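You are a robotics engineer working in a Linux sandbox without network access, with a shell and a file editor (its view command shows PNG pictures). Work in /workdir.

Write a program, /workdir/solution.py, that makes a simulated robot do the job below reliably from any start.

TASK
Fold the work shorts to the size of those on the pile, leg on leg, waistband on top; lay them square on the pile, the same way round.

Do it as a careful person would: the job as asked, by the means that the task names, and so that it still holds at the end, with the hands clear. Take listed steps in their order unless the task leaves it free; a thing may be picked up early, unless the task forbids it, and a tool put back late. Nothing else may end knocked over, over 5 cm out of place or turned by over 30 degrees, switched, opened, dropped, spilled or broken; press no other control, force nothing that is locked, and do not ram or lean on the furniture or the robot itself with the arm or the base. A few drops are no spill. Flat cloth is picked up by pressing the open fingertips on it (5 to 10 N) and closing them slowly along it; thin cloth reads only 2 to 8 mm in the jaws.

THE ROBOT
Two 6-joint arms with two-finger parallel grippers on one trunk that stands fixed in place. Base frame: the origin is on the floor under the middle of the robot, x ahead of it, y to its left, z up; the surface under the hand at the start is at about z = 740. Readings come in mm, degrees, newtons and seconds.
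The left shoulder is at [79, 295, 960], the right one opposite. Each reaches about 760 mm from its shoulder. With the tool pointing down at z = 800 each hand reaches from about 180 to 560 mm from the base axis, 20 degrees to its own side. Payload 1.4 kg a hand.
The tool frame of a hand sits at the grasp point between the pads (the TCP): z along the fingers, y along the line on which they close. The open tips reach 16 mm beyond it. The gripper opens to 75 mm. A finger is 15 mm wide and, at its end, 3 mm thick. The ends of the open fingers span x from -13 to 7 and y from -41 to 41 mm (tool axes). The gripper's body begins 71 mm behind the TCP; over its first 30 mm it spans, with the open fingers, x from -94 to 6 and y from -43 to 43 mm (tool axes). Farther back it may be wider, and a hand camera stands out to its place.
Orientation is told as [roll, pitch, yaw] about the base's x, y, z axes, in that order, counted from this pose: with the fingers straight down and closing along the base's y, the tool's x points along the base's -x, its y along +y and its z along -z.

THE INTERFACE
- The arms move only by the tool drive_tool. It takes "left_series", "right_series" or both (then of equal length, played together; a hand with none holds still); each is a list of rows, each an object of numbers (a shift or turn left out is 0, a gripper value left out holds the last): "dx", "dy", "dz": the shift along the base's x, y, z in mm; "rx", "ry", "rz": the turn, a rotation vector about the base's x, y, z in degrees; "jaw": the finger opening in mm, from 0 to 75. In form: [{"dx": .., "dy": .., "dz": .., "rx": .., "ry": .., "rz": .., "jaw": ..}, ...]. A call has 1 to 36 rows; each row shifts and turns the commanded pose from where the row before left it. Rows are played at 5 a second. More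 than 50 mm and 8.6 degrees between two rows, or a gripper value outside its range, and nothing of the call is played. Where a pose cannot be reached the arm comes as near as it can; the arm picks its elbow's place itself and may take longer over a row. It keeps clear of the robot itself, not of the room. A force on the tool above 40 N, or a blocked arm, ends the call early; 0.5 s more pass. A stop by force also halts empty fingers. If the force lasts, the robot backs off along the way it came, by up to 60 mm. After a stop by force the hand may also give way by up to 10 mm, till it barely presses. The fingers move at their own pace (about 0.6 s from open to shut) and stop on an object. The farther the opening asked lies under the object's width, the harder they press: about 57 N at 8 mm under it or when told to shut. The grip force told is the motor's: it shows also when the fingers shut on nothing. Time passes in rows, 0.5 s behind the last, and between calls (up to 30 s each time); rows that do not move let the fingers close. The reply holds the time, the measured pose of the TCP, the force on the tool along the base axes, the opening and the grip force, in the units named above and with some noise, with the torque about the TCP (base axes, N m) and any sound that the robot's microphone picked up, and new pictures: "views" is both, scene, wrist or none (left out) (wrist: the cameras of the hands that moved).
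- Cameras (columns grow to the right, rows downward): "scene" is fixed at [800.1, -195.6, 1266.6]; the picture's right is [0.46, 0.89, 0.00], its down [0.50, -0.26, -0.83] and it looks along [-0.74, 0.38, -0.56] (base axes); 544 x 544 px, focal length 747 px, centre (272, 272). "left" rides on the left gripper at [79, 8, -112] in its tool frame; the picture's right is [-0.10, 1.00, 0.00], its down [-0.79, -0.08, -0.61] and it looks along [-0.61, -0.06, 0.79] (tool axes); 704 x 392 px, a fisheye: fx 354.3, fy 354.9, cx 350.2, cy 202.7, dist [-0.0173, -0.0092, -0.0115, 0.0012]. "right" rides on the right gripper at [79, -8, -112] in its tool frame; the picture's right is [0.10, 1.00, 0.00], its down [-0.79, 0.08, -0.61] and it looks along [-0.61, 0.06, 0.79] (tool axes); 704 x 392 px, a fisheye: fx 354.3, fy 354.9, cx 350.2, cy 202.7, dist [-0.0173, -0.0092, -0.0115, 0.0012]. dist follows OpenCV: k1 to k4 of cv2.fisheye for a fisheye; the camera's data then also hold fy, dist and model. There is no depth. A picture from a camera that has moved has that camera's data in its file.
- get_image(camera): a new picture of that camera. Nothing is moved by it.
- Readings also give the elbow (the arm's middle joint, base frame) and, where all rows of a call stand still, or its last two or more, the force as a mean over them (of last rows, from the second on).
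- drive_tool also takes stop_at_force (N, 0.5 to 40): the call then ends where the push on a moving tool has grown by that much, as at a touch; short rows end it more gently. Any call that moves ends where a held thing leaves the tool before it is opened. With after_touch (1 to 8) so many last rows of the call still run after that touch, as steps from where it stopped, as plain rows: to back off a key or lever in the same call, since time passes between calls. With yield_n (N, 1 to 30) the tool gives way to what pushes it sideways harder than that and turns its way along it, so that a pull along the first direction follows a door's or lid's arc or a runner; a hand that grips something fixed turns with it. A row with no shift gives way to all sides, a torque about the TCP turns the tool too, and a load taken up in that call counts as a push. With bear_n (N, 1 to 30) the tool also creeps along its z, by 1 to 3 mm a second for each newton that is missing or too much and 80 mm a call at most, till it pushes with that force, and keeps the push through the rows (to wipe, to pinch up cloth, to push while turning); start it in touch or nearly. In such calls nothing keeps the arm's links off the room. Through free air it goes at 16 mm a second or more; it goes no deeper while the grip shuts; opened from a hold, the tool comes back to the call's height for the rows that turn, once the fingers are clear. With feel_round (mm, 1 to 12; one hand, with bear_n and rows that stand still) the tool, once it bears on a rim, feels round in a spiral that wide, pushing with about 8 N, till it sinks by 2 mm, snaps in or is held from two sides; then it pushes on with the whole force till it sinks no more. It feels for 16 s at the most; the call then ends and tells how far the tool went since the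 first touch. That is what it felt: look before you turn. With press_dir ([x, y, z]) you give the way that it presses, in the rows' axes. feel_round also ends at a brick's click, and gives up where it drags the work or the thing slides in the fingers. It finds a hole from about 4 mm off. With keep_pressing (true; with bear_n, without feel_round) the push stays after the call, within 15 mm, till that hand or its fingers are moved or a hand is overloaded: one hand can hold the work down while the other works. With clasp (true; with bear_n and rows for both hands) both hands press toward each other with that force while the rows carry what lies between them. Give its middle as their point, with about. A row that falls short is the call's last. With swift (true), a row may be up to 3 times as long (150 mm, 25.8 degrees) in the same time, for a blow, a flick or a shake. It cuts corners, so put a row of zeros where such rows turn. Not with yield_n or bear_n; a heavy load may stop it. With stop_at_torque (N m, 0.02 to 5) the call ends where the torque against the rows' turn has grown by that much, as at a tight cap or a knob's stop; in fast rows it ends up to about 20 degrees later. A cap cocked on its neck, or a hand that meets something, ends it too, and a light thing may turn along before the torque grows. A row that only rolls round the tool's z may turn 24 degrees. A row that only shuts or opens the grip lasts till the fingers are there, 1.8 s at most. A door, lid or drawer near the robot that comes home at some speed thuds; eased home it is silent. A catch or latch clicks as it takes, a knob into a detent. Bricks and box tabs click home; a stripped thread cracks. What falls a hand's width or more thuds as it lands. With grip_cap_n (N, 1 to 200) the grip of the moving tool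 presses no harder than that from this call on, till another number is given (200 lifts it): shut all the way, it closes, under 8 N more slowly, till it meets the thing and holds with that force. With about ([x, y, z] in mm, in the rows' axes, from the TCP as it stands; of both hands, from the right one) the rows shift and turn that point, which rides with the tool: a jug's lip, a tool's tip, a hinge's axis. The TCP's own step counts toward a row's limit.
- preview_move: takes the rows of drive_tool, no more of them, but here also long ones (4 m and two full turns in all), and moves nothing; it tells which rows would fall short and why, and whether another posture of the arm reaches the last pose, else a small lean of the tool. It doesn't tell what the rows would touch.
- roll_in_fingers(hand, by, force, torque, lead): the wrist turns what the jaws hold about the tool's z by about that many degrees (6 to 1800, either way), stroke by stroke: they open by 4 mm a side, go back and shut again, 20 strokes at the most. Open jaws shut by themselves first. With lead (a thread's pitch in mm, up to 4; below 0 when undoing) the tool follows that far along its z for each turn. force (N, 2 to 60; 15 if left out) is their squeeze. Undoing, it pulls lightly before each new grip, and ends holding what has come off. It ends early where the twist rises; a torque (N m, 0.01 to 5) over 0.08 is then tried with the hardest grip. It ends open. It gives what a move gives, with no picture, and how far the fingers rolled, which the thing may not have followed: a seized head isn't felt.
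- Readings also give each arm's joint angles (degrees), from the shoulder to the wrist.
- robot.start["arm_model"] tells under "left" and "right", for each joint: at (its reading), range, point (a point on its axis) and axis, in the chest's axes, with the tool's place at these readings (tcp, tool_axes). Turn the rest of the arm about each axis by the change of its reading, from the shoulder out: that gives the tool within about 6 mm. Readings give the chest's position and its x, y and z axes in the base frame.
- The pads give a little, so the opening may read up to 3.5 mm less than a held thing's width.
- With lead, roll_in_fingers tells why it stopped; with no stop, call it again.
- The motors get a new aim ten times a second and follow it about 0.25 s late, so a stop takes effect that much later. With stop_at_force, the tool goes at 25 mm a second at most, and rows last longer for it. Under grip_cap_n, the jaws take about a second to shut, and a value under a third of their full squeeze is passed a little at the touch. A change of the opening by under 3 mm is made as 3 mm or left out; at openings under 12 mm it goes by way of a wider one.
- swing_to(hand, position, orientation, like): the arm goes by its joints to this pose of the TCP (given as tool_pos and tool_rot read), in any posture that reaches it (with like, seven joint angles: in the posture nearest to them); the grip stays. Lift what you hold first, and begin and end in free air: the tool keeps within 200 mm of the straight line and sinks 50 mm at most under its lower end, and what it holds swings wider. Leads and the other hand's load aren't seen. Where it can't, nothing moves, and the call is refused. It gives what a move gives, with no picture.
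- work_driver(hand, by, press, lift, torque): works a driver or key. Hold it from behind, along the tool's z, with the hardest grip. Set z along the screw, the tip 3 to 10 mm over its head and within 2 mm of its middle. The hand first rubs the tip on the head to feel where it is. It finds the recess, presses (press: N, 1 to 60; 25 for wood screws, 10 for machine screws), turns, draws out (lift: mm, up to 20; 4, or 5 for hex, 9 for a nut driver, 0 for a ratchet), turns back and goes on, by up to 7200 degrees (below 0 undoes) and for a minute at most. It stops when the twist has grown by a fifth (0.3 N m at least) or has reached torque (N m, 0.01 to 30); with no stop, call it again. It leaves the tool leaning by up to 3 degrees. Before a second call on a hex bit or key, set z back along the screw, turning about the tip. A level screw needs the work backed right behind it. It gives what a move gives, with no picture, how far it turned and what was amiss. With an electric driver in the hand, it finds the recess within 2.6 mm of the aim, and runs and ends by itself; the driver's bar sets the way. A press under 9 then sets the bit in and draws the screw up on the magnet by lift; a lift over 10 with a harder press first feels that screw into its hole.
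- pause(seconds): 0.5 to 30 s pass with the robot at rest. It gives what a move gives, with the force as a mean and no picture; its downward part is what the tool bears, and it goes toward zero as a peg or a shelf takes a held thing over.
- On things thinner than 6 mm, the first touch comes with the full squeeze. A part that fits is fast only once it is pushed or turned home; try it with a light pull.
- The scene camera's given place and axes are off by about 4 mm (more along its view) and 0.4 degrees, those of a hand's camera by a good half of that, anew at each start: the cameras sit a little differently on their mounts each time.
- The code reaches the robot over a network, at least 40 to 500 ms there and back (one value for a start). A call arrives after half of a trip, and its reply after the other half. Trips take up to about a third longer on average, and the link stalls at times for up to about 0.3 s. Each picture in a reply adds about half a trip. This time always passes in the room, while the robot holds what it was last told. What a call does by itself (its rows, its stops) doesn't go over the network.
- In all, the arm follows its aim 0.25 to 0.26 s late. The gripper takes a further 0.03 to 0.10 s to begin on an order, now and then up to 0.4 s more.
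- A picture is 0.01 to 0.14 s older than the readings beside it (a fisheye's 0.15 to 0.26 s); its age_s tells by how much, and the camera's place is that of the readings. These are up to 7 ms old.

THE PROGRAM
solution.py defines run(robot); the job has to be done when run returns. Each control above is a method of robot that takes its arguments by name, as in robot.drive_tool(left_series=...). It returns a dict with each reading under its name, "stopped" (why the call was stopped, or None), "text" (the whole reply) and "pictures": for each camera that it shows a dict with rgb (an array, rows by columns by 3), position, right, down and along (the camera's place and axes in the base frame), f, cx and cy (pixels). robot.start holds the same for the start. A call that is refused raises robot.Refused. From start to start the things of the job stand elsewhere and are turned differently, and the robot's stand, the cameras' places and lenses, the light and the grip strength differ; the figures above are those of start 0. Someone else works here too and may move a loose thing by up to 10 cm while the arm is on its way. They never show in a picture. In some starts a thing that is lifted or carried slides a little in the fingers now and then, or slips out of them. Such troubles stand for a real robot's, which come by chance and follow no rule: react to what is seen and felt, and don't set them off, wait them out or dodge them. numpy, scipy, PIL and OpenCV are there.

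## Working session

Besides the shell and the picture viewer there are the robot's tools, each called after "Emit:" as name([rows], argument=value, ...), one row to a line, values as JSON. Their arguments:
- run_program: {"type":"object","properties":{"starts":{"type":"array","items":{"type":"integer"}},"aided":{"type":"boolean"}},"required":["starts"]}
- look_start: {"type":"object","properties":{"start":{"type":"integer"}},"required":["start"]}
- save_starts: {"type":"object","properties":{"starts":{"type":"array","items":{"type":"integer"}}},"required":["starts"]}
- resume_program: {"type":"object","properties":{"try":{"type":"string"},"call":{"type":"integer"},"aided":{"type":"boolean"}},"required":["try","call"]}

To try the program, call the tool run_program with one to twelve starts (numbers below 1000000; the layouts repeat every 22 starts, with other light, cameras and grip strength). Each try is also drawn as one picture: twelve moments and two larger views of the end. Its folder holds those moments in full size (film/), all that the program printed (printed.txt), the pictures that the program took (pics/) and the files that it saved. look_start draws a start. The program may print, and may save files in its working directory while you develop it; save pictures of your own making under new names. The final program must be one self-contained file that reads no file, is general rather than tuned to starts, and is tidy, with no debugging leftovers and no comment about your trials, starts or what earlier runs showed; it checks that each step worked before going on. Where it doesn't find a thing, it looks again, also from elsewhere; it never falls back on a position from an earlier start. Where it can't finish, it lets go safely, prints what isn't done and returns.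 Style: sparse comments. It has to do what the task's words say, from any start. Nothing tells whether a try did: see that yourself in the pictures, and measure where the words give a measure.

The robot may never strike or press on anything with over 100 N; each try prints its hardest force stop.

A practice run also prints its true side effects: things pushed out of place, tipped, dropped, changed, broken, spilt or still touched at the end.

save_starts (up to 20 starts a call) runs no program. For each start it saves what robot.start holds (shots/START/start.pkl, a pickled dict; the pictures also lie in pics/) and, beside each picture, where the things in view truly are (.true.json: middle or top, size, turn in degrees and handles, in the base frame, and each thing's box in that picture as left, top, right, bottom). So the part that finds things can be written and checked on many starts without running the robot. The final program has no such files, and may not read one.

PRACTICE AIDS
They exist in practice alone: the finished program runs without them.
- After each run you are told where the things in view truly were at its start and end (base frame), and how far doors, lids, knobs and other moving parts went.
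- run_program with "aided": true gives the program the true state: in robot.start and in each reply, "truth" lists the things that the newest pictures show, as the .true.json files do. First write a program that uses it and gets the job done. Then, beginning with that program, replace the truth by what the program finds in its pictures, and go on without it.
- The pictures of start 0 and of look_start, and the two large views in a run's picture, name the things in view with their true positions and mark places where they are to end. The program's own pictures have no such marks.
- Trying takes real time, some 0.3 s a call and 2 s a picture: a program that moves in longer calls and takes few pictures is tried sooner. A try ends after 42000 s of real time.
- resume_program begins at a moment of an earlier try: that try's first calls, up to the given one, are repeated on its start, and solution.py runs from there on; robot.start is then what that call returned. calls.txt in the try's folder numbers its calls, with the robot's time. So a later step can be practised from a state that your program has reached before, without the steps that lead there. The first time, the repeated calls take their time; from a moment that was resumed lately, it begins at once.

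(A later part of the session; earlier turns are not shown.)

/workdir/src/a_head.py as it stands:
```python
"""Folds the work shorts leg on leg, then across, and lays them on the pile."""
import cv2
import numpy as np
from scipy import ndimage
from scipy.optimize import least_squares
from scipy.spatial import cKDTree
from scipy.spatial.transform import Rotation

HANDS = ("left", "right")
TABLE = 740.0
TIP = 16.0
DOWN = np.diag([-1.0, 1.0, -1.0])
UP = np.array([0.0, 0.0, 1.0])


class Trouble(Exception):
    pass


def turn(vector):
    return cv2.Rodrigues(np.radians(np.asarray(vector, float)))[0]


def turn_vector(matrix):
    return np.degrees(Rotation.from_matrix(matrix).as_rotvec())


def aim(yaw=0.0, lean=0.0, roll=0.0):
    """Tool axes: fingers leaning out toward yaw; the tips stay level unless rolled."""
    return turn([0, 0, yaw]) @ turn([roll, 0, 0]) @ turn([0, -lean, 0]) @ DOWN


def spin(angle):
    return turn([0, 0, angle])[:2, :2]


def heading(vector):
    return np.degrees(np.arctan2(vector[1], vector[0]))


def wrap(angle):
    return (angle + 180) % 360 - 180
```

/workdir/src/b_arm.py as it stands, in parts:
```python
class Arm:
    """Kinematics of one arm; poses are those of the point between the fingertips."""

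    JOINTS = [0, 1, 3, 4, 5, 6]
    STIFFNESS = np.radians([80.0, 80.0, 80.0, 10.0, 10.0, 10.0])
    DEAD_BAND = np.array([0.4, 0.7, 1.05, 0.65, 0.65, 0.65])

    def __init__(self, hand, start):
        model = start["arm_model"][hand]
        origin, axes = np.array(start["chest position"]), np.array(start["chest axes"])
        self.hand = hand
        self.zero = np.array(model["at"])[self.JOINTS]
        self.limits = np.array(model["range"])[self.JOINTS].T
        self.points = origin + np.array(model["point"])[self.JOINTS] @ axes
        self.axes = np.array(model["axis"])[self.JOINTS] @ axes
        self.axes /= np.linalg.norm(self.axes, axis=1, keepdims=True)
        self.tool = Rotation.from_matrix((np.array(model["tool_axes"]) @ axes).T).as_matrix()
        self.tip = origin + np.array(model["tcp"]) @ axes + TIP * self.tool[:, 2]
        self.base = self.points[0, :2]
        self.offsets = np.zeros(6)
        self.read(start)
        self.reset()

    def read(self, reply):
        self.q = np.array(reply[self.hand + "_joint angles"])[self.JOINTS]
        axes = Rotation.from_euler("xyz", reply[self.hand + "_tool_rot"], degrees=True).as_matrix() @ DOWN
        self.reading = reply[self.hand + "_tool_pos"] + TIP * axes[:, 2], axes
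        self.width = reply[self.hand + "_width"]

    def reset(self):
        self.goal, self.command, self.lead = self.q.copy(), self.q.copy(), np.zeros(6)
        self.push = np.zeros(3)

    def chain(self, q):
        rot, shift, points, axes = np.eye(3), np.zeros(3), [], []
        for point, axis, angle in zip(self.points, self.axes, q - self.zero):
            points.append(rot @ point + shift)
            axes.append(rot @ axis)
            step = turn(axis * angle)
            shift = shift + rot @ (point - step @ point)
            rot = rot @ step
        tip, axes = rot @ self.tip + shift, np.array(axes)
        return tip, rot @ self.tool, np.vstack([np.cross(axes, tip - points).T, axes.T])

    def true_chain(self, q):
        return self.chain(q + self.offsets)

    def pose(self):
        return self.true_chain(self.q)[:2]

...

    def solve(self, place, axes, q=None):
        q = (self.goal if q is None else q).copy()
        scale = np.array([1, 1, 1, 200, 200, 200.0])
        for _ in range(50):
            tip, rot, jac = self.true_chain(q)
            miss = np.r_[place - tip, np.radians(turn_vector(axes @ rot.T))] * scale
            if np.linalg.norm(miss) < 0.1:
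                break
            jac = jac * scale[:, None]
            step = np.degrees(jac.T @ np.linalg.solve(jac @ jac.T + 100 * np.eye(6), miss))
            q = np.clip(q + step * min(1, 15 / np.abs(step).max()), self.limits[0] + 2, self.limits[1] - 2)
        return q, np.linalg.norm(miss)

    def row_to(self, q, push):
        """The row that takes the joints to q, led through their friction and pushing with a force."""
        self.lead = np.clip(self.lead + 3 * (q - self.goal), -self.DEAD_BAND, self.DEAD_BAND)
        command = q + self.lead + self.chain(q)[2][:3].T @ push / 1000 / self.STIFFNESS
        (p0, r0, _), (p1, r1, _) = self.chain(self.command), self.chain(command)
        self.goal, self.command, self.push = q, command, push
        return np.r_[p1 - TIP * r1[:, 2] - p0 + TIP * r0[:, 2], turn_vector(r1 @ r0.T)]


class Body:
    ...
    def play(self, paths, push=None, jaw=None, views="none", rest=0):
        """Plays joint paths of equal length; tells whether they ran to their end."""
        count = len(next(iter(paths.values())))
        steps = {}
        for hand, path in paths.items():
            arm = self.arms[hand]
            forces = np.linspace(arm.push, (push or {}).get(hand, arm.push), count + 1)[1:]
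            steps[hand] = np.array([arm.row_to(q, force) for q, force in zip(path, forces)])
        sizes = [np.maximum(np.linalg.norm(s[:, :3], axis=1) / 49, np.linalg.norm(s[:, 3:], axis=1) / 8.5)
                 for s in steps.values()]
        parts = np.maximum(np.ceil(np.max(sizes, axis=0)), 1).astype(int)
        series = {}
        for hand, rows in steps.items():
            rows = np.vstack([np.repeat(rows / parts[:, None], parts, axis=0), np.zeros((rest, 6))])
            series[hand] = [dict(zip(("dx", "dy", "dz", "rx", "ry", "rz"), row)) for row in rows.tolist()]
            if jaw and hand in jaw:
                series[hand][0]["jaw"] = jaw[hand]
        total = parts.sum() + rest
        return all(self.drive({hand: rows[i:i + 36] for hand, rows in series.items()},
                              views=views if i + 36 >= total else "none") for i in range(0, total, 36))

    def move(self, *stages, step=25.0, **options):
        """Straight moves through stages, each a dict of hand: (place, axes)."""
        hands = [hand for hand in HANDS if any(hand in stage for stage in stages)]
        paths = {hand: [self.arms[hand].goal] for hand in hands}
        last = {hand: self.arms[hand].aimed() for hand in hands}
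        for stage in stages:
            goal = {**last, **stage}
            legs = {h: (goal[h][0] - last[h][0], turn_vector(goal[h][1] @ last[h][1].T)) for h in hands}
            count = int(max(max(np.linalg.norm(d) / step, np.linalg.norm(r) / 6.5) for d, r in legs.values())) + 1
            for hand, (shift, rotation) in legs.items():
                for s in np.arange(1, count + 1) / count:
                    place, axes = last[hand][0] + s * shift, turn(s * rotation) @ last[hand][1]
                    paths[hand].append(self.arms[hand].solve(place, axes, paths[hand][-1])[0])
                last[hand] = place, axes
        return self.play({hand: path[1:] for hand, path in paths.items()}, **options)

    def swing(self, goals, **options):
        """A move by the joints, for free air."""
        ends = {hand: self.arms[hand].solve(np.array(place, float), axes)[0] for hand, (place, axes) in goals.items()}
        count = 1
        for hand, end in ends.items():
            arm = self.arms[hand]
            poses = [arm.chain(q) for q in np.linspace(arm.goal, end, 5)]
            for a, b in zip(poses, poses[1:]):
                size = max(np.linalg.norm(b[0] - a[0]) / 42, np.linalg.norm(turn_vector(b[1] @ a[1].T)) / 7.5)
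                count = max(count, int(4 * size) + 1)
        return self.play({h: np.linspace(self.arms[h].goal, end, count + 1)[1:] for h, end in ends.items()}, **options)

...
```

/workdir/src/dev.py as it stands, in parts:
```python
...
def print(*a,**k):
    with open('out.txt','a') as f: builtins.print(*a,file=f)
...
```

```bash
cd /workdir; grep -v -e '   T' -e np.float runs/007_start2/out.txt | cut -c1-130; grep '!!' runs/007*/out.txt
```

```text
#1 t 2.9 real 3 rows 11 
    l [297.4 420.9 958. ] err[-2.5  0.9 -2. ][-0.   0.8  0.2] F[4.2, 1.8, 1.9] w75.0 g0.0
    r [ 297.7 -440.4  956.2] err[-2.3 -0.4 -3.8][ 0.2  1.  -0.1] F[4.2, -1.5, 1.1] w75.0 g0.2
#2 t 5.7 real 6 rows 9 
    l [419.2 479.2 901.8] err[-0.8 -0.8  1.8][ 0.  -0.1 -0.2] F[-5.0, -2.5, -1.3] w75.0 g0.1
    r [ 419.8 -480.2  901.2] err[-0.2 -0.2  1.2][-0.2 -0.2 -0.1] F[-4.4, 3.2, -1.0] w75.0 g0.0
#3 t 8.5 real 9 rows 9 
    l [298.3 519.7 875.1] err[-1.7 -0.3 -4.9][-0.3  0.6  0.3] F[4.2, 3.2, 0.2] w75.0 g0.0
    r [ 297.7 -518.6  895.1] err[-2.3  1.4 -4.9][0.7 0.9 0.1] F[3.2, -3.9, 0.8] w75.0 g0.0
#4 t 14.1 real 13 rows 23 
    l [451.2 417.8 862.6] err[ 1.2 -2.2  2.6][-0.3 -0.5  0. ] F[-3.9, -0.4, -0.6] w75.0 g0.1
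    r [ 481.  -417.   862.2] err[1.  3.  2.2][ 0.2 -0.6  0.1] F[-4.6, 0.8, -0.6] w75.0 g0.1
#5 t 17.4 real 17 rows 12 
    l [600.3 400.  905.4] err[ 0.3 -0.   5.4][ 0.2 -0.5  0. ] F[-9.7, -2.0, -2.5] w75.0 g0.1
    r [ 598.  -398.9  904.3] err[-2.   1.1  4.3][ 0.  -0.3  0.3] F[-9.0, 2.9, -1.4] w75.0 g0.1
#6 t 19.7 real 19 rows 6 
    l [615.6 295.6 793.3] err[-4.4 -4.4 -6.7][-0.1  1.3 -0.4] F[6.2, 0.5, -1.0] w75.0 g0.1
    r [ 621.6 -296.5  813.8] err[ 1.6  3.5 13.8][-0.1 -1.   0.4] F[1.0, 0.0, 1.9] w75.0 g0.0
#7 t 22.1 real 21 rows 7 
    l [550.  197.5 925.8] err[ 0.1 -2.5 -4.2][-0.1 -0.1 -0.3] F[-2.4, 0.2, -3.3] w75.0 g0.2
    r [ 550.1 -197.7  926.6] err[ 0.1  2.3 -3.3][0.  0.2 0.4] F[-1.3, -0.8, -2.8] w75.0 g0.0
#8 t 26.4 real 25 rows 17 
    l [295.1 448.5 785.3] err[-4.9 -1.5 -4.7][-0.6  0.9  0.2] F[3.5, 1.1, -1.8] w75.0 g0.0
    r [271.9 284.4 858.4] err[-8.1  4.4  8.4][ 0.8 -0.2  0.6] F[-2.4, -8.2, 0.6] w75.0 g0.1
#9 t 29.0 real 28 rows 8 
    l [280.9 378.7 929. ] err[ 1.  -1.3 -1. ][-0.4 -0.1  0.1] F[-0.3, 1.4, -2.6] w75.0 g0.0
    r [331.1  99.  944.2] err[ 1.1 -0.9 -5.8][-0.4  0.4 -0.2] F[3.8, 6.9, 2.5] w75.0 g0.0
#10 t 32.1 real 30 rows 11 
    l [329.4 401.3 950.6] err[-0.6  1.3  0.6][0.5 0.  0.2] F[-3.9, -2.1, -0.6] w75.0 g0.0
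    r [621.2  -4.6 833.8] err[ 1.2 -4.6  3.8][-0.1  0.1 -0.7] F[1.6, -0.1, 1.4] w75.0 g0.0
#11 t 36.3 real 34 rows 16 
    l [ 499.8  448.3 1001.7] err[-0.2 -1.6  1.7][-0.1 -0.2 -0.1] F[-3.7, -0.6, -1.7] w75.0 g0.1
    r [ 498.9 -452.3  994.9] err[-1.1 -2.3 -5.1][ 0.1  0.6 -0. ] F[5.7, -1.5, 1.7] w75.0 g0.1
#12 t 40.5 real 37 rows 16 
    l [426.6 243.3 935. ] err[-0.8 -1.5  0.7][-0.   0.  -0.3] F[0.1, 0.3, 1.6] w75.0 g0.1
    r [ 425.4 -242.6  936. ] err[-2.1  2.2  1.7][ 0.1 -0.1  0.1] F[-1.8, 0.0, 0.8] w75.0 g0.1
#13 t 44.2 real 40 rows 14 
    l [618.3  -3.6 834.2] err[-1.7 -3.6  4.2][ 0.  -0.  -0.5] F[-7.1, 3.9, 0.2] w75.0 g0.1
    r [ 277.8 -399.1  927.7] err[-2.2  0.9 -2.3][ 0.2  0.5 -0. ] F[5.1, 1.3, -0.7] w75.0 g0.1
#14 t 47.4 real 43 rows 11 
    l [ 341.  -156.6  943.9] err[-1.5 -6.6 -7.8][-0.3 -0.  -0.5] F[2.2, -4.1, 1.6] w75.0 g0.1
    r [ 357.9 -526.4  944.4] err[-0.9 -2.3  2.4][-0.6 -0.4 -0.2] F[-3.7, 3.1, -1.6] w75.0 g0.0
#15 t 50.2 real 46 rows 8 
    l [ 307.7 -239.5  805.2] err[-2.  -1.5  5.1][-0.4 -0.1 -0.1] F[-2.0, 4.8, 0.1] w75.0 g0.1
    r [ 432.5 -627.2  904.7] err[-0.9  1.2  4.6][-0.2 -0.4  0.3] F[-5.1, 4.8, -1.9] w75.0 g0.0
#16 t 52.0 real 53 rows 12 stopped in row 5 (left hand): the force on the tool passed its limit at 108 N (the readings are from af
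    l [ 323.2 -205.   748.2] err[  55.1 -218.6  190.8][-31.3 -25.5  17.1] F[3.6, -4.4, 1.4] w75.0 g0.0
    r [ 459.9 -589.3  880.2] err[ -60.1 -139.3   80.2][ -1.8  -3.  -22.8] F[-4.9, 2.6, -2.1] w75.0 g0.1
#17 t 57.8 real 70 rows 24 
    l [291.9 419.3 957.5] err[-8.1 -0.7 -2.5][0.1 1.  0.9] F[3.4, 0.7, 1.7] w75.0 g0.1
    r [ 295.6 -444.1  962.9] err[-4.3 -4.2  2.9][-0.3  0.3 -0.8] F[2.8, -2.3, 1.9] w75.0 g0.0
```

```bash
cd /workdir; python3 - <<'E'
s=open('src/b_arm.py').read()
a=s.index('class Arm:'); b=s.index('    def read(self')
s='''class Arm:
    """Kinematics of one arm; places are those of the point between the fingertips."""

    JOINTS = [0, 1, 3, 4, 5, 6]
    SQUARE = np.array([0.0, 0.0, 90.0, 90.0, 90.0, 0.0])
    STIFFNESS = np.radians([80.0, 80.0, 80.0, 10.0, 10.0, 10.0])
    DEAD_BAND = np.array([0.35, 0.65, 0.85, 0.6, 0.6, 0.6])

    def __init__(self, hand, start):
        model = start["arm_model"][hand]
        origin, axes = np.array(start["chest position"]), np.array(start["chest axes"])
        self.hand = hand
        self.limits = np.array(model["range"])[self.JOINTS].T + [[2], [-2]]
        self.zero = np.array(model["at"])[self.JOINTS]
        self.points = origin + np.array(model["point"])[self.JOINTS] @ axes
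        self.axes = np.array(model["axis"])[self.JOINTS] @ axes
        self.axes /= np.linalg.norm(self.axes, axis=1, keepdims=True)
        self.tool = Rotation.from_matrix((np.array(model["tool_axes"]) @ axes).T).as_matrix()
        self.tip = origin + np.array(model["tcp"]) @ axes + TIP * self.tool[:, 2]
        self.tip, self.tool, self.points, self.axes = self.links(self.SQUARE)
        self.zero = self.SQUARE
        self.base = self.points[0, :2]
        self.offsets = np.zeros(6)
        self.read(start)
        self.reset()

'''+s[b:]
a=s.index('    def chain(self'); b=s.index('    def true_chain')
s=s[:a]+'''    def links(self, q):
        rot, shift, points, axes = np.eye(3), np.zeros(3), [], []
        for point, axis, angle in zip(self.points, self.axes, q - self.zero):
            points.append(rot @ point + shift)
            axes.append(rot @ axis)
            step = turn(axis * angle)
            shift = shift + rot @ (point - step @ point)
            rot = rot @ step
        return rot @ self.tip + shift, rot @ self.tool, np.array(points), np.array(axes)

    def chain(self, q):
        tip, tool, points, axes = self.links(q)
        return tip, tool, np.vstack([np.cross(axes, tip - points).T, axes.T])

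'''+s[b:]
a=s.index('    def solve(self'); b=s.index('    def row_to')
s=s[:a]+'''    def solve(self, place, axes):
        """Joint readings that give this pose, or None."""
        shoulder, elbow, wrist = self.points[1:4]
        cross = np.r_[self.points[5, :2], self.points[4, 2]]
        target = place + axes @ self.tool.T @ (cross - self.tip)
        out = target[:2] - self.base
        pitch, side, twist = Rotation.from_matrix(turn([0, 0, -heading(out)]) @ axes @ self.tool.T).as_euler("YXZ", True)
        span = np.array([self.base[0] + np.linalg.norm(out), self.base[1], target[2]])
        span += turn([0, pitch, 0]) @ (wrist - cross) - shoulder
        (a, upper), (b, fore), (c, line) = [(np.hypot(v[0], v[2]), heading(v[[2, 0]]))
                                            for v in (elbow - shoulder, wrist - elbow, span)]
        if not 60 < c < a + b - 4:
            return None
        lift = line - np.degrees(np.arccos((a * a + c * c - b * b) / (2 * a * c))) - upper
        bend = line + np.degrees(np.arccos((b * b + c * c - a * a) / (2 * b * c))) - fore
        q = self.SQUARE - self.offsets + [heading(out) * self.axes[0, 2], lift, bend - lift, pitch - bend,
                                          side * self.axes[4, 0], twist * self.axes[5, 2]]
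        return q if np.all((q > self.limits[0]) & (q < self.limits[1])) else None

    def joints_for(self, place, axes):
        q = self.solve(np.asarray(place, float), axes)
        if q is None:
            raise Trouble(f"the {self.hand} hand cannot reach {np.round(place)}")
        return q

'''+s[b:]
s=s.replace("paths = {hand: [self.arms[hand].goal] for hand in hands}","paths = {hand: [] for hand in hands}")
s=s.replace("self.arms[hand].solve(place, axes, paths[hand][-1])[0]","self.arms[hand].joints_for(place, axes)")
s=s.replace("self.play({hand: path[1:] for hand, path in paths.items()}, **options)","self.play(paths, **options)")
s=s.replace("{hand: self.arms[hand].solve(np.array(place, float), axes)[0] for hand, (place, axes) in goals.items()}","{hand: self.arms[hand].joints_for(*pose) for hand, pose in goals.items()}")
s=s.replace("""        steps = {}
        for hand, path in paths.items():
""","""        if any(self.arms[hand].true_chain(q)[0][2] < TABLE - 12 for hand, path in paths.items() for q in path):
            raise Trouble("a planned move would run into the table")
        steps = {}
        for hand, path in paths.items():
""")
open('src/b_arm.py','w').write(s)
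E
cat > src/c_vision.py <<'E'
class Shot:
    """A picture with its camera; a hand's camera is kept relative to the tool."""

    def __init__(self, picture, arm=None):
        self.rgb, self.lens, self.arm = picture["rgb"], picture, arm
        self.axes = Rotation.from_matrix(np.array([picture["right"], picture["down"], picture["along"]]).T).as_matrix()
        self.place = np.array(picture["position"], float)
        if arm:
            tip, tool = arm.reading
            self.q = arm.q.copy()
            self.mount = tool.T @ (self.place - tip), tool.T @ self.axes
            self.place, self.axes = self.expected()
        red, green, blue = np.moveaxis(cv2.GaussianBlur(self.rgb.astype(np.float32), (0, 0), 0.8), -1, 0)
        hue = (blue - red) / (blue + red + 25)
        self.cloth = (hue > 0.13) & (green > red + 3)
        self.wood = (hue < -0.25) & (red > green + 8)
        self.hue = hue

    def expected(self):
        tip, tool = self.arm.links(self.q + self.arm.offsets)[:2]
        return tip + tool @ self.mount[0], tool @ self.mount[1]

    def bent(self, angle):
        return angle * np.polyval(np.r_[self.lens["dist"][::-1], 1], angle ** 2)

    def pixels(self, points):
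        lens, local = self.lens, (points - self.place) @ self.axes
        if "dist" in lens:
            radius = np.hypot(local[..., 0], local[..., 1]) + 1e-9
            angle = np.arctan2(radius, local[..., 2])
            scale = np.where(angle < 1.02, self.bent(angle), 9) / radius
        else:
            scale = 1 / np.maximum(local[..., 2], 1)
        return local[..., :2] * scale[..., None] * [lens["f"], lens.get("fy", lens["f"])] + [lens["cx"], lens["cy"]] - 0.5

    def from_above(self, layer, grid, height):
        maps = self.pixels(np.dstack([grid, np.full(grid.shape[:2], height)])).astype(np.float32)
        return cv2.remap(layer.astype(np.float32), np.clip(maps, -9, 2000), None, cv2.INTER_LINEAR)

    def find_marks(self):
        """Grain marks of the table, as rays in the camera's axes."""
        rise = self.place[2] - TABLE
        cell = np.clip(1.2 * rise / self.lens["f"], 0.6, 1.3)
        side = np.arange(-1, 1, cell / min(2.6 * rise, 750)) * min(2.6 * rise, 750)
        grid = np.dstack(np.meshgrid(side, side, indexing="ij")) + self.place[:2]
        wood = self.from_above(ndimage.binary_closing(self.wood, iterations=2), grid, TABLE) > 0.99
        wood = cv2.erode(wood.astype(np.float32), np.ones((7, 7)))
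        self.rays, self.looks = np.zeros((0, 3)), np.zeros((0, 128), np.float32)
        if wood.sum() < 900:
            return
        x, y, w, h = cv2.boundingRect(wood.astype(np.uint8))
        grid, wood = grid[y:y + h, x:x + w], wood[y:y + h, x:x + w]
        shade = np.log(self.from_above(self.rgb[..., :2].mean(axis=2), grid, TABLE) + 10)
        grain = (shade - cv2.GaussianBlur(shade * wood, (0, 0), 14 / cell) / (cv2.GaussianBlur(wood, (0, 0), 14 / cell) + 1e-6)) * wood
        grain = np.clip(128 + 500 * grain, 0, 255).astype(np.uint8)
        self.grain = grain
        keys, looks = cv2.SIFT_create(1500, contrastThreshold=0.02).detectAndCompute(grain, cv2.erode(wood, np.ones((9, 9))).astype(np.uint8))
        if keys:
            spots = np.array([key.pt[::-1] for key in keys]) * cell + grid[0, 0]
            rays = (np.c_[spots, np.full(len(spots), TABLE)] - self.place) @ self.axes
            self.rays, self.looks = rays / np.linalg.norm(rays, axis=1, keepdims=True), looks


def on_table(rays, place, axes, height=TABLE):
    rays = rays @ axes.T
    return place + rays * ((height - place[2]) / np.minimum(rays[:, 2:], -0.02))


def shared_marks(a, b):
    if min(len(a.rays), len(b.rays)) < 8:
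        return None
    spots_a, spots_b = (on_table(s.rays, s.place, s.axes)[:, :2] for s in (a, b))
    unlike = (a.looks ** 2).sum(1)[:, None] + (b.looks ** 2).sum(1) - 2 * a.looks @ b.looks.T
    best = unlike.argmin(axis=1)
    two = np.partition(unlike, 1, axis=1)[:, :2]
    i = np.flatnonzero((two[:, 0] < 0.72 * two[:, 1]) & (np.linalg.norm(spots_a - spots_b[best], axis=1) < 200))
    i = i[np.unique(np.round(spots_b[best[i]]), axis=0, return_index=True)[1]]
    if len(i) < 8:
        return None
    _, agree = cv2.estimateAffine2D(spots_a[i], spots_b[best[i]], ransacReprojThreshold=6.0)
    i = i[agree.ravel() > 0]
    if len(i) < 8:
        return None
    i = i[::len(i) // 40 + 1]
    return a.rays[i], b.rays[best[i]]


E
cat > t5.py <<'E'
import pickle,glob,sys,time
exec(open('src/a_head.py').read()+open('src/b_arm.py').read()+open('src/c_vision.py').read())
np.set_printoptions(precision=1,suppress=True,linewidth=200)
d=sys.argv[1]
reps=[pickle.load(open(f,'rb')) for f in sorted(glob.glob(d+'/rep*.pkl'))]
arms={h:Arm(h,reps[0]) for h in HANDS}
for h in HANDS:
    a=arms[h]; q=a.q+[10,5,20,-30,20,30]; print(a.solve(*a.chain(q)[:2])-q)
shots=[];t=time.time()
for n,r in enumerate(reps):
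    for a in arms.values(): a.read(r)
    for k,p in r['pictures'].items():
        if k=='scene' and n!=5: continue
        s=Shot(p,arms.get(k)); s.name=f'{n}{k[0]}'; s.find_marks(); shots.append(s)
print(time.time()-t,[len(s.rays) for s in shots])
links=[]
for i,a in enumerate(shots):
    for j,b in enumerate(shots[:i]):
        m=shared_marks(a,b)
        if m: links.append((i,j,*m))
print(time.time()-t,len(links))
from scipy.sparse import lil_matrix
def poses(x): return [(s.place+v[:3],turn(v[3:])@s.axes) for s,v in zip(shots,x.reshape(-1,6))]
pri=np.concatenate([[8,8,8,4,4,4] if s.arm else [3,3,3,.3,.3,.3] for s in shots])
def res(x):
    P=poses(x); out=[x/pri]
    for i,j,ra,rb in links:
        A=on_table(ra,*P[i]);B=on_table(rb,*P[j])
        w=np.hypot(((A-P[i][0])**2).sum(1)/(P[i][0][2]-TABLE)/shots[i].lens['f'],((B-P[j][0])**2).sum(1)/(P[j][0][2]-TABLE)/shots[j].lens['f'])
        out.append(((A-B)[:,:2]/w[:,None]).ravel())
    return np.concatenate(out)
x=np.zeros(6*len(shots)); S=lil_matrix((len(res(x)),len(x))); S.setdiag(1); k=len(x)
for i,j,ra,rb in links:
    S[k:k+2*len(ra),6*i:6*i+6]=1;S[k:k+2*len(ra),6*j:6*j+6]=1;k+=2*len(ra)
from scipy.optimize._numdiff import approx_derivative
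for it in range(10):
    r=res(x); J=approx_derivative(res,x,method='2-point',abs_step=1e-4,sparsity=S)
    w=1/np.sqrt(1+(r/max(1,20/2**it))**2); w[:len(x)]=1
    J=J.multiply(w[:,None]).tocsr(); x=x-np.linalg.solve((J.T@J).toarray(),J.T@(r*w))
print('res',np.percentile(abs(r[len(x):]),[50,90,99])*10)
out=[]
for i,(s,(p,R)) in sorted(enumerate(zip(shots,poses(x))),key=lambda t:t[1][0].name[-1]):
    n=sum(len(l[2]) for l in links if i in l[:2])
    if s.arm:
        T=R@s.mount[1].T; tip=p-T@s.mount[0]; t0,T0,J=s.arm.chain(s.q)
        e=np.r_[tip-t0,np.radians(turn_vector(T@T0.T))]
        print(s.name,n,t0,'dtip',e[:3],'rot(tool)',T0.T@np.degrees(e[3:]),'dq',np.degrees(np.linalg.solve(J,e)))
        out.append((s.arm.hand,n,s.q,tip,T))
    else: print(s.name,n,x[6*i:6*i+6])
pickle.dump(out,open(d+'/ba.pkl','wb'))
E
python3 t5.py runs/007_start0
```

```text
[-0. -0.  0. -0.  0. -0.]
[ 0.  0. -0.  0. -0.  0.]
13.143698930740356 [1247, 1350, 1285, 1360, 1396, 1373, 1327, 1313, 1362, 1267, 994, 1434, 1418, 1436, 1432, 1393, 1384, 1314, 1349, 1357, 1356, 1440, 1296, 1420, 1415, 1282, 1256, 946, 1460, 1347, 1299, 1393, 1347, 1346, 1338, 1247, 1373]
16.712315320968628 482
res [1.  3.2 7.3]
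0l 1104 [333.3 213.7 935.5] dtip [ 5.1 -4.2 -3.5] rot(tool) [ 2.5 -3.6  1.8] dq [-0.1 -2.6  3.4 -4.9 -1.5 -1.9]
1l 959 [296.8 418.4 956.4] dtip [ 7.1  6.  -3.6] rot(tool) [-0.2 -4.4  1.8] dq [-1.2 -2.2  2.5 -4.5 -1.5 -3. ]
2l 740 [420.  480.9 902.9] dtip [2.1 5.9 0.3] rot(tool) [ 2.9 -3.2  2.5] dq [-1.3 -2.8  4.3 -5.3 -2.3 -3.9]
3l 517 [298.1 518.4 874.7] dtip [-2.7 10.2 -1.2] rot(tool) [ 4.3 -1.7  2.4] dq [-2.2 -2.4  3.3 -5.  -1.9 -4.6]
4l 615 [451.6 416.7 863.1] dtip [ 9.5 -0.4 -1.6] rot(tool) [-3.4 -2.6  1.5] dq [-0.2 -2.3  3.7 -5.5 -1.4 -1.7]
5l 919 [599.2 399.  906.4] dtip [9.4 3.2 3.2] rot(tool) [ 0.8 -3.7  2.7] dq [-0.4 -2.6  5.  -5.9 -1.6 -2.8]
6l 763 [619.7 296.1 805. ] dtip [3.4 0.1 6.9] rot(tool) [ 1.8 -3.3  2.3] dq [-0.5 -2.8  4.9 -5.4 -2.  -2.7]
7l 1031 [549.5 196.4 925.1] dtip [ 9.1 -3.8  1.8] rot(tool) [ 0.7 -4.1  2.2] dq [-0.1 -3.   5.5 -6.5 -1.3 -2. ]
8l 419 [295.5 449.5 786.7] dtip [ 7.1  6.  -3. ] rot(tool) [-0.  -4.1  2. ] dq [-1.2 -1.5  2.1 -4.3 -1.9 -3.2]
9l 495 [280.3 378.9 930. ] dtip [ 7.1  0.9 -6.7] rot(tool) [ 1.9 -4.5  0.5] dq [-0.9 -2.7  2.8 -5.1 -1.8 -3.1]
10l 854 [331.5 402.3 952. ] dtip [ 6.7  7.1 -6.8] rot(tool) [-0.8 -4.2  3.2] dq [-1.  -2.2  3.3 -5.1 -1.2 -3. ]
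11l 868 [ 499.5  449.3 1002.2] dtip [2.2 5.3 6.1] rot(tool) [ 1.9 -3.9  2.1] dq [-1.1 -3.8  5.6 -5.7 -2.2 -3.2]
12l 883 [425.3 243.1 936.9] dtip [ 9.4 -8.3 -5.5] rot(tool) [-3.2 -3.1  2.2] dq [ 0.5 -2.7  4.6 -6.3 -1.1 -1.1]
13l 949 [619.   -3.6 838.6] dtip [ 3.4 -4.8  3.6] rot(tool) [ 1.8 -2.7  2.5] dq [-0.1 -2.1  4.6 -5.4 -1.7 -2.7]
14l 891 [ 339.1 -156.6  940.2] dtip [  4.8 -19.3  -4. ] rot(tool) [ 1.4 -3.4  2.4] dq [ 0.3  1.6 -1.4 -3.5 -1.4 -2. ]
15l 693 [ 315.6 -232.1  829.2] dtip [ -0.2 -20.7 -17.2] rot(tool) [ 1.6 -2.9  3. ] dq [ 0.6  4.  -3.2 -3.6 -1.5 -2.3]
16l 833 [357.8 -93.7 871. ] dtip [  0.7 -16.6  -2.3] rot(tool) [-1.3 -3.   2.3] dq [ 1.  -0.6  1.9 -4.7 -0.5 -0.8]
17l 998 [303.1 426.2 987.1] dtip [ 6.9  6.1 -2.1] rot(tool) [ 0.  -4.5  2.2] dq [-1.3 -2.3  2.4 -4.2 -1.8 -3.5]
0r 1141 [263.8 -67.2 976.3] dtip [ 2.6  5.7 -6.2] rot(tool) [-1.7 -1.4  0.6] dq [ 0.2 -1.   2.5 -3.6 -0.3  0.8]
1r 979 [ 296.4 -443.3  958.1] dtip [ 5.9 -2.9 -5.8] rot(tool) [-0.1 -2.9  1.2] dq [-0.9 -1.   1.9 -3.5 -1.4  0.2]
2r 888 [ 418.7 -481.9  901.6] dtip [ 5.8 -5.9 -3.3] rot(tool) [-2.  -2.   0.3] dq [-1.  -0.6  1.7 -3.5 -1.6 -0.8]
3r 557 [ 298.5 -518.5  894.9] dtip [  2.6 -12.3  -5.6] rot(tool) [-2.7 -1.   0.1] dq [-1.7  0.1  0.9 -3.6 -1.3 -1.6]
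4r 782 [ 482.3 -418.3  863.3] dtip [ 2.5 -0.8 -4.3] rot(tool) [ 1.9 -2.   1.5] dq [-0.6 -1.8  3.7 -4.3 -1.3  0.9]
5r 991 [ 600.  -399.2  905.2] dtip [ 4.1 -3.1  2.1] rot(tool) [-0.5 -2.6 -0.3] dq [-0.6 -2.7  5.2 -4.9 -1.2 -0.6]
6r 917 [ 620.9 -297.   811.3] dtip [ 4.1 -4.   3.1] rot(tool) [-1.  -1.7  0.5] dq [-0.9 -0.8  1.4 -2.3 -1.5 -0.3]
7r 1085 [ 551.2 -198.2  925.8] dtip [ 7.7 -0.1 -1.1] rot(tool) [-0.1 -2.8  0.9] dq [-0.5 -1.9  4.  -4.9 -0.7  0.6]
8r 427 [273.  281.7 855.3] dtip [-2.9  5.2 -4.8] rot(tool) [-0.8 -1.2 -0.1] dq [ 0.3 -1.1  3.8 -4.  -0.5  0. ]
9r 886 [330.4  99.  943.5] dtip [-0.8  9.3 -5.4] rot(tool) [ 0.1 -2.3  0.7] dq [ 0.6 -2.3  5.6 -5.6  0.   1.3]
10r 807 [620.   -5.2 834.8] dtip [ 2.3 -0.5  1.4] rot(tool) [-0.6 -1.4  0.3] dq [-0.3 -1.3  2.9 -3.  -0.7 -0. ]
11r 923 [ 501.1 -451.3  995.1] dtip [ 5.8 -6.4  0.9] rot(tool) [-1.  -2.6  0.8] dq [-1.  -1.3  2.5 -3.8 -1.4 -0.2]
12r 825 [ 424.9 -244.3  935.3] dtip [ 3.1  2.3 -4.6] rot(tool) [ 2.1 -2.2  0.7] dq [-0.2 -2.5  4.4 -4.8 -0.9  0.8]
13r 517 [ 278.2 -399.4  928.5] dtip [ 5.8 -0.6 -9.8] rot(tool) [-1.4 -2.5  1. ] dq [-0.9 -0.8  2.  -4.1 -1.5 -0.9]
14r 870 [ 358.3 -525.9  945. ] dtip [ 5.3 -6.6 -4.8] rot(tool) [ 1.  -2.9  0.3] dq [-0.8 -1.2  2.6 -4.1 -1.1  0.2]
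15r 911 [ 416.3 -601.2  922.5] dtip [ 5.5 -6.4 -4.8] rot(tool) [-0.7 -2.8  1.8] dq [-0.9 -2.8  6.4 -6.  -1.7  1.1]
16r 896 [ 513.4 -441.7  794.9] dtip [ 5.8 -2.9 -4. ] rot(tool) [-0.6 -2.8  0.5] dq [-0.7 -1.6  3.7 -4.5 -1.5 -0.1]
17r 973 [ 292.8 -435.4  951.5] dtip [ 7.8 -2.9 -5.7] rot(tool) [-0.1 -3.3  0.5] dq [-0.9 -0.9  1.7 -3.6 -1.6 -0.3]
5s 122 [ 2.4 -1.7 -0.6  0.1  0.3  0.1]
```

```bash
cd /workdir; for s in 2 9 11; do python3 t5.py runs/007_start$s > tmp/ba$s.txt; grep -e res -e '^5s' tmp/ba$s.txt; done; cat > t6.py <<'E'
import pickle,glob,sys,time
exec(open('src/a_head.py').read()+open('src/b_arm.py').read())
np.set_printoptions(precision=1,suppress=True,linewidth=200)
for st in (0,2,9,11):
  d=f'runs/007_start{st}'
  r0=pickle.load(open(d+'/rep000.pkl','rb')); arms={h:Arm(h,r0) for h in HANDS}
  D=[o for o in pickle.load(open(d+'/ba.pkl','rb')) if o[1]>100]
  for name,mask in (('q',[1,0,0,0,0,0]),('q+base',[1,1,0,0,0,0]),('q+tool',[1,0,1,0,0,0]),('q+rotonly',[1,0,0,1,0,0]),('q+grav',[1,0,0,0,1,0]),('q+tool+grav+mount',[1,0,1,0,1,1]),('all',[1]*6)):
    sig=np.concatenate([np.full(n,s if m else 1e-3) for n,s,m in zip((6,3,3,3,3,3),(3,10,10,4,2,.3),mask)])
    def err(x):
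        g=x[:4]; out=[]
        for h,n,q,tip,T in D:
            v=x[4:].reshape(2,-1)[HANDS.index(h)]*sig; a=arms[h]
            t,R,P,A=a.links(q)
            lever=np.array([np.cross(A[j],(P[3]+P[5]+t)/3-P[j])[2] for j in (1,2,3)])/400
            dq=v[:6].copy(); dq[1:4]-=lever*v[15:18]
            t,R,P,A=a.links(q+dq)
            t=t+v[6:9]+R@v[9:12]; R=turn(v[12:15]@A[3:])@R@turn(v[18:21])
            G=turn([0,0,g[2]]); c=np.array([400,0,740])
            cam=tip+T@[79,0,-128]
            cam=c+G@(cam-c)*(1+g[3]/100)+[g[0],g[1],0]
            out.append(np.r_[cam-G@T@[79,0,-128]-t,turn_vector(G@T@R.T)])
        return np.array(out)
    f=least_squares(lambda x:np.r_[x[:4]/30,x[4:],(err(x)/[1.5,1.5,1.5,.3,.3,.3]).ravel()],np.zeros(4+2*len(sig)),loss='soft_l1',f_scale=2,max_nfev=12)
    e=err(f.x); print(st,name,e.std(0)*[1,1,1,10,10,10],f.x[:4])
    if name in('all',): print(f.x[4:].reshape(2,-1)*sig)
E
python3 t6.py
```

```text
res [1.3 4.1 9. ]
5s 406 [ 2.5 -0.7  2.7 -0.2 -0.3 -0.2]
res [1.2 3.8 8.8]
5s 202 [-0.4 -0.5  0.  -0.3 -0.1  0.1]
res [1.  3.4 8. ]
5s 0 [0. 0. 0. 0. 0. 0.]
0 q [1.7 1.8 3.7 4.8 4.1 4.5] [ 9.3 -1.5 -0.7  0.3]
0 q+base [1.7 1.7 3.6 4.8 4.1 4.5] [ 9.  -0.8 -0.6  0.4]
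0 q+tool [1.4 1.4 3.8 4.5 4.  4.5] [ 9.6 -0.7 -0.7  0.2]
0 q+rotonly [1.6 1.5 3.7 4.6 3.8 4.5] [ 9.2  0.2 -0.6  0.3]
0 q+grav [1.8 1.9 3.3 4.2 2.9 4.6] [ 7.8 -1.5 -0.6  0.1]
0 q+tool+grav+mount [1.2 1.2 3.2 3.4 2.5 4.5] [ 8.8 -0.8 -0.6  0.1]
0 all [1.2 1.1 3.2 3.4 2.5 4.5] [ 9.1  1.2 -0.3  0.4]
[[ 0.  -2.9  1.9 -5.2 -0.9 -1.1 -1.7  1.  -0.4 -1.9  3.4 -0.3  0.5 -0.8 -1.2  2.3 -1.  -0.1  0.   0.4  0. ]
 [-1.  -1.1  0.1 -2.8 -1.8  0.1  0.7 -1.1 -1.7 -2.9  1.7  1.2  0.3  0.5 -0.2  0.7  0.8  1.3  0.1 -0.2  0. ]]
2 q [3.2 3.  2.  3.7 4.2 5.5] [ 9.1 -1.7 -1.1 -0.4]
2 q+base [3.  2.8 1.8 3.6 4.2 5.5] [ 9.4  0.6 -0.7 -0.3]
2 q+tool [2.7 2.6 2.  3.5 4.3 5.6] [ 8.4 -3.9 -1.2 -0.7]
2 q+rotonly [3.1 2.8 1.8 3.7 4.2 5.5] [ 8.5 -1.8 -1.1 -0.6]
2 q+grav [3.  3.  1.5 3.2 3.  5.5] [ 7.4 -1.6 -1.  -0.6]
2 q+tool+grav+mount [2.4 2.5 1.3 2.9 2.8 5.6] [ 7.6 -3.9 -1.1 -0.9]
2 all [2.4 2.4 1.3 2.9 2.8 5.6] [ 7.2 -0.9 -0.7 -0.8]
[[ 0.7 -2.5  2.  -6.1  1.   0.1 -2.6 -0.9  1.6 -5.1 -4.2 -2.5  0.3 -1.2 -0.2  2.  -1.2  0.5 -0.1  0.1  0. ]
 [ 0.  -0.8  1.  -2.5  2.4  1.6  1.8  1.  -1.4  0.   2.8 -4.1  0.1 -0.3  2.7  0.8 -0.7  2.   0.2  0.1  0. ]]
9 q [2.5 2.9 2.1 5.4 4.3 4.7] [-4.2  5.2  0.5 -0.3]
9 q+base [2.4 2.8 2.2 5.5 4.4 4.7] [-3.9  4.5  0.4 -0.2]
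9 q+tool [2.5 2.7 2.1 5.6 4.3 4.7] [-5.1  5.   0.5 -0.4]
9 q+rotonly [2.4 2.6 2.1 5.8 4.3 4.7] [-5.8  4.8  0.5 -0.5]
9 q+grav [2.4 2.8 2.  4.9 3.8 4.7] [-5.4  5.3  0.6 -0.5]
9 q+tool+grav+mount [2.4 2.6 2.  4.8 3.7 4.7] [-5.7  5.   0.6 -0.5]
9 all [2.3 2.5 1.9 4.8 3.8 4.7] [-4.9  2.9  0.3 -0.2]
[[-1.  -1.5  1.5  2.8 -1.7  0.1  2.   1.3 -5.1  0.  -2.8 -2.6  0.3  0.1 -0.1  1.6 -2.6  1.6 -0.1  0.1  0. ]
 [ 0.8 -0.9  1.  -0.1  2.1  0.5 -1.4 -1.6 -0.4  1.2  0.8  1.   0.5 -0.7  1.1  0.6  0.1  1.6  0.3  0.1  0. ]]
11 q [1.8 2.9 2.1 3.7 3.8 4.7] [-1.2  5.5  1.1  0.5]
11 q+base [1.7 2.8 2.1 3.7 3.8 4.7] [-0.4  3.6  0.8  0.7]
11 q+tool [1.7 2.7 2.  3.6 3.8 4.7] [-2.2  5.2  1.1  0.3]
11 q+rotonly [1.8 2.8 2.  3.7 3.8 4.7] [-2.2  4.9  1.   0.2]
11 q+grav [1.6 2.9 1.8 3.2 2.8 4.7] [-2.5  5.5  1.   0.4]
11 q+tool+grav+mount [1.6 2.7 1.8 3.  2.7 4.7] [-2.7  5.2  1.   0.2]
11 all [1.5 2.7 1.7 2.9 2.7 4.6] [-2.   2.6  0.6  0.3]
[[-1.6 -1.   1.7  2.1 -1.2  0.3  2.1  0.3 -2.4 -1.1 -0.9 -4.1  0.2  0.4  0.4  1.1 -2.   2.9 -0.3  0.1 -0. ]
 [ 0.4 -1.8  1.8 -2.1 -1.2 -1.  -1.9 -0.6 -0.3 -0.3  1.1 -3.1  0.5 -0.3 -1.9  1.3 -0.7  0.4  0.2 -0.  -0. ]]
```

```bash
cd /workdir; sed -i '/self.grain = grain/d' src/c_vision.py; cat >> src/c_vision.py <<'E'
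def mark_terms(shot, rays):
    """Where the rays meet the table, how that changes with the camera's pose, and a pixel's size there."""
    spots = on_table(rays, shot.place, shot.axes)
    reach = spots - shot.place
    slide = np.zeros((len(rays), 2, 3))
    slide[:, :, :2], slide[:, :, 2] = np.eye(2), -reach[:, :2] / reach[:, 2:]
    change = np.concatenate([slide, np.radians(np.cross(reach[:, None], slide))], axis=2)
    return spots[:, :2], change, (reach ** 2).sum(axis=1) / -reach[:, 2] / shot.lens["f"]


def adjust(shots, links, leeway):
    """Fits these shots' poses and their arms' joint offsets, so that shared marks coincide."""
    arms = list({shot.arm.hand: shot.arm for shot in shots if shot.arm}.values())
    column = {id(thing): slice(6 * i, 6 * i + 6) for i, thing in enumerate(shots + arms)}
    told = {id(shot): (shot.place, shot.axes) for shot in shots}
    before = {id(arm): arm.offsets for arm in arms}
    size = 6 * len(column)
    for scale in (60, 20, 6, 2, 1, 1):
        normal, pull = np.zeros((size, size)), np.zeros(size)

        def add(miss, *parts):
            parts = [(column[id(thing)], jac) for thing, jac in parts if id(thing) in column]
            for i, first in parts:
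                pull[i] += first.T @ miss
                for j, second in parts:
                    normal[i, j] += first.T @ second

        for a, b, rays_a, rays_b in links:
            (spots_a, jac_a, pixel_a), (spots_b, jac_b, pixel_b) = mark_terms(a, rays_a), mark_terms(b, rays_b)
            weight = 1 / np.hypot(np.hypot(pixel_a, pixel_b), np.linalg.norm(spots_a - spots_b, axis=1) / scale)
            weight = 1.5 * np.repeat(weight, 2)[:, None]
            add((spots_a - spots_b).ravel() * weight[:, 0], (a, jac_a.reshape(-1, 6) * weight), (b, -jac_b.reshape(-1, 6) * weight))
        trust = np.diag([1 / 3, 1 / 3, 1 / 3, 2.5, 2.5, 2.5])
        for shot in shots:
            place, axes = shot.expected() if shot.arm else told[id(shot)]
            parts = [(shot, trust)]
            if shot.arm:
                _, _, points, joints = shot.arm.links(shot.q + shot.arm.offsets)
                parts.append((shot.arm, -trust @ np.vstack([np.radians(np.cross(joints, place - points).T), joints.T])))
            add(trust @ np.r_[shot.place - place, turn_vector(shot.axes @ axes.T)], *parts)
        for arm in arms:
            add((arm.offsets - before[id(arm)]) / leeway, (arm, np.diag(1 / leeway)))
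        step = -np.linalg.solve(normal, pull)
        for shot in shots:
            change = step[column[id(shot)]]
            shot.place, shot.axes = shot.place + change[:3], turn(change[3:]) @ shot.axes
        for arm in arms:
            arm.offsets = arm.offsets + step[column[id(arm)]]


class Eyes:
    """Ties all pictures, and with them both arms, to the grain of the table."""

    def __init__(self, body):
        self.body, self.anchors = body, []

    def shots(self, reply=None):
        shots = [Shot(picture, self.body.arms.get(name)) for name, picture in (reply or self.body.reply)["pictures"].items()]
        for shot in shots:
            shot.find_marks()
        return shots

    def calibrate(self, shots):
        pairs = [(a, b, shared_marks(a, b)) for i, a in enumerate(shots) for b in shots[:i]]
        links = [(a, b, *marks) for a, b, marks in pairs if marks]
        adjust(shots, links, np.array([1.0, 2.0, 2.5, 4.0, 2.0, 2.0]))
        self.anchors = [shot for shot in shots if sum(len(link[2]) for link in links if shot in link[:2]) > 40]
        self.rest = {hand: arm.offsets for hand, arm in self.body.arms.items()}

    def locate(self, shot):
        pairs = [(other, shared_marks(shot, other)) for other in self.anchors]
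        links = [(shot, other, *marks) for other, marks in pairs if marks]
        shot.marks = sum(len(link[2]) for link in links)
        if shot.arm:
            shot.arm.offsets = self.rest[shot.arm.hand]
        adjust([shot], links, np.array([0.6, 0.8, 1.0, 1.0, 1.0, 1.0]))
        return shot


CELL = 2.0
GRID = np.dstack(np.meshgrid(np.arange(60, 950, CELL), np.arange(-950, 700, CELL), indexing="ij"))


def cloth_map(shots, height=TABLE + 4):
    """For each cell of the table, how blue it looks, and whether it was seen at all."""
    votes, total = np.zeros(GRID.shape[:2]), np.zeros(GRID.shape[:2])
    for shot in shots:
        clear = cv2.morphologyEx((shot.cloth | shot.wood).astype(np.uint8), cv2.MORPH_CLOSE, np.ones((7, 7)))
        clear = cv2.erode(cv2.morphologyEx(clear, cv2.MORPH_OPEN, np.ones((9, 9))), np.ones((5, 5)))
        layers = shot.from_above(np.dstack([clear * np.clip((shot.hue + 0.08) / 0.3, -1, 1), clear]), GRID, height)
        rise = shot.place[2] - height
        far = ((GRID - shot.place[:2]) ** 2).sum(axis=2) + rise ** 2
        weight = (rise ** 2 / far) ** 3 * (shot.lens["f"] / max(rise, 250)) ** 2
        votes += weight * layers[..., 0]
        total += weight * layers[..., 1]
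    seen = total > 0.004
    return np.where(seen, votes / np.maximum(total, 1e-9), 0), seen


E
cat > off.py <<'E'
import pickle,glob,sys,time,os
exec(''.join(open(f).read() for f in sorted(glob.glob('src/[a-d]_*.py'))))
np.set_printoptions(precision=1,suppress=True,linewidth=200)
class Fake: pass
def load(d,n): return pickle.load(open(f'{d}/rep{n:03d}.pkl','rb'))
def setup(d,ns):
    r=Fake(); r.start=load(d,0); b=Body(r); e=Eyes(b); shots=[]
    for n in ns: shots+=get(e,d,n)
    e.calibrate(shots); return b,e,shots
def get(e,d,n):
    r=load(d,n)
    for a in e.body.arms.values(): a.read(r)
    return e.shots(r)
def px(P): return np.int32(np.round(np.stack([(GRID[0,-1,1]-np.array(P)[...,1])/CELL,(GRID[-1,0,0]-np.array(P)[...,0])/CELL],-1)))
E
cat > t7.py <<'E'
exec(open('off.py').read())
ims=[]
for st in (0,2,9,11):
    t=time.time()
    d=f'runs/007_start{st}'; b,e,shots=setup(d,[0,1,7,12])
    print(time.time()-t,e.rest,len(e.anchors),len(shots))
    m,seen=cloth_map(shots); print(time.time()-t)
    im=np.dstack([127+127*m]*3).astype(np.uint8); im[~seen]=(0,0,120); im=im[::-1,::-1].copy()
    T=load(d,0)['truth'][0]; cv2.polylines(im,[px(T['own_corners'])],True,(255,0,255))
    ims.append(im)
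    for n in (6,8,13):
        for s in get(e,d,n):
            s.arm.offsets=e.rest[s.arm.hand]; p0,R0=s.arm.pose(); e.locate(s); p1,R1=s.arm.pose(); print('  ',n,s.arm.hand,s.marks,p1-p0,turn_vector(R1@R0.T),s.expected()[0]-s.place)
cv2.imwrite('tmp/a.png',np.vstack([np.hstack(ims[:2]),np.hstack(ims[2:])]))
E
python3 t7.py
```

```text
3.147538423538208 {'left': array([ 0.1, -1.2,  2.7, -5.5, -1.4, -1.6]), 'right': array([-0.1, -0.3,  2.1, -4.3, -0.8,  0.8])} 10 10
3.391299247741699
   6 right 248 [-2.3 -1.4  1.7] [-0.   0.6  0.5] [-2.5  1.3 -2.1]
   6 left 203 [-4.2  1.3 -0.9] [ 0.1  0.8 -0.5] [ 1.4 -1.2 -1. ]
   8 right 196 [ 2.2 -4.1 -7.3] [-1.3 -0.3  0.6] [-2.  -1.9 -0.1]
   8 left 96 [ 0.8 -0.4  0.1] [-0.5  0.  -0.3] [-1.3 -2.  -0.6]
   13 right 132 [ 2.4  1.7 -1.3] [0.9 0.1 0.9] [-1.7  1.2  0.1]
   13 left 217 [-2.9  4.  -6.6] [ 1.   0.8 -0.6] [-0.6 -1.  -0.3]
3.0219626426696777 {'left': array([ 0.3, -2. ,  1.7, -5. ,  0.2,  0.9]), 'right': array([ 0.8,  0.5, -1. , -1.6,  2.5,  4.6])} 10 10
3.2667269706726074
   6 right 248 [-5.1  2.3 -3.4] [0.1 1.2 0.6] [-1.3 -0.1 -1.2]
   6 left 176 [-5.6  2.6 -4.7] [ 0.4  1.1 -0.4] [ 2.3 -1.3 -0.1]
   8 right 161 [-4.3 -2.7 -5.4] [-1.2  0.1  0.7] [ 0.3 -0.7 -0.5]
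   8 left 67 [-3.  -0.3 -0.6] [-0.6  0.1 -0.3] [ 2.6 -2.3 -0.2]
   13 right 101 [ 0.1  2.  -0.4] [0.4 0.4 0.8] [-0.5 -0.8 -0.3]
   13 left 269 [-4.2  0.1 -9.9] [ 1.2  0.7 -1. ] [ 0.3 -0.4  0.9]
3.110696315765381 {'left': array([-0.6,  1. , -1.2,  2.9, -1. ,  0.5]), 'right': array([ 0. , -0.1,  0.6,  0.3,  1.8,  1.3])} 10 10
3.384326934814453
   6 right 162 [-4.   2.8 -4.8] [0.4 1.1 0.4] [-3.  -0.3 -0.5]
   6 left 195 [-2.2 -2.  -0.8] [-0.4  0.6 -0.5] [-3.3 -0.5 -1.1]
   8 right 190 [-6.9 -2.  -7.4] [-1.3  0.2  0.7] [ 1.1 -1.5 -0.1]
   8 left 70 [ 1.2 -4.6 -0.9] [-1.  -0.1 -0.2] [-1.6  0.8 -0.1]
   13 right 145 [ 0.7  0.3 -0.7] [0.5 0.  0.5] [0.1 1.6 0.4]
   13 left 176 [-0.8  1.2 -1.2] [ 0.4  0.2 -0.7] [-3.2  0.7 -0.9]
3.1636598110198975 {'left': array([-0.9,  0.8, -1. ,  2.6, -0.3,  1. ]), 'right': array([ 0.5, -1.5,  2.1, -1.8, -1.1, -1.9])} 10 10
3.4297893047332764
   6 right 207 [-4.3 -0.2 -4.1] [-0.1  0.9  0.5] [ 0.7  0.6 -0.1]
   6 left 213 [-4.8 -1.6 -2.3] [-0.3  1.1 -0.3] [-1.4 -0.1 -1.1]
   8 right 235 [-3.6 -1.9 -8.8] [-1.3 -0.2  0.6] [ 0.3 -1.7  0.5]
   8 left 74 [-0.4 -4.6 -0.4] [-0.7  0.3  0.1] [-1.6  2.  -0.5]
   13 right 106 [-0.7  1.9 -0.5] [0.6 0.3 0.7] [ 0.5  0.2 -0.1]
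   13 left 258 [-2.1  2.9 -1.9] [ 0.6  0.6 -0.3] [-1.1 -0.3 -0.9]
```

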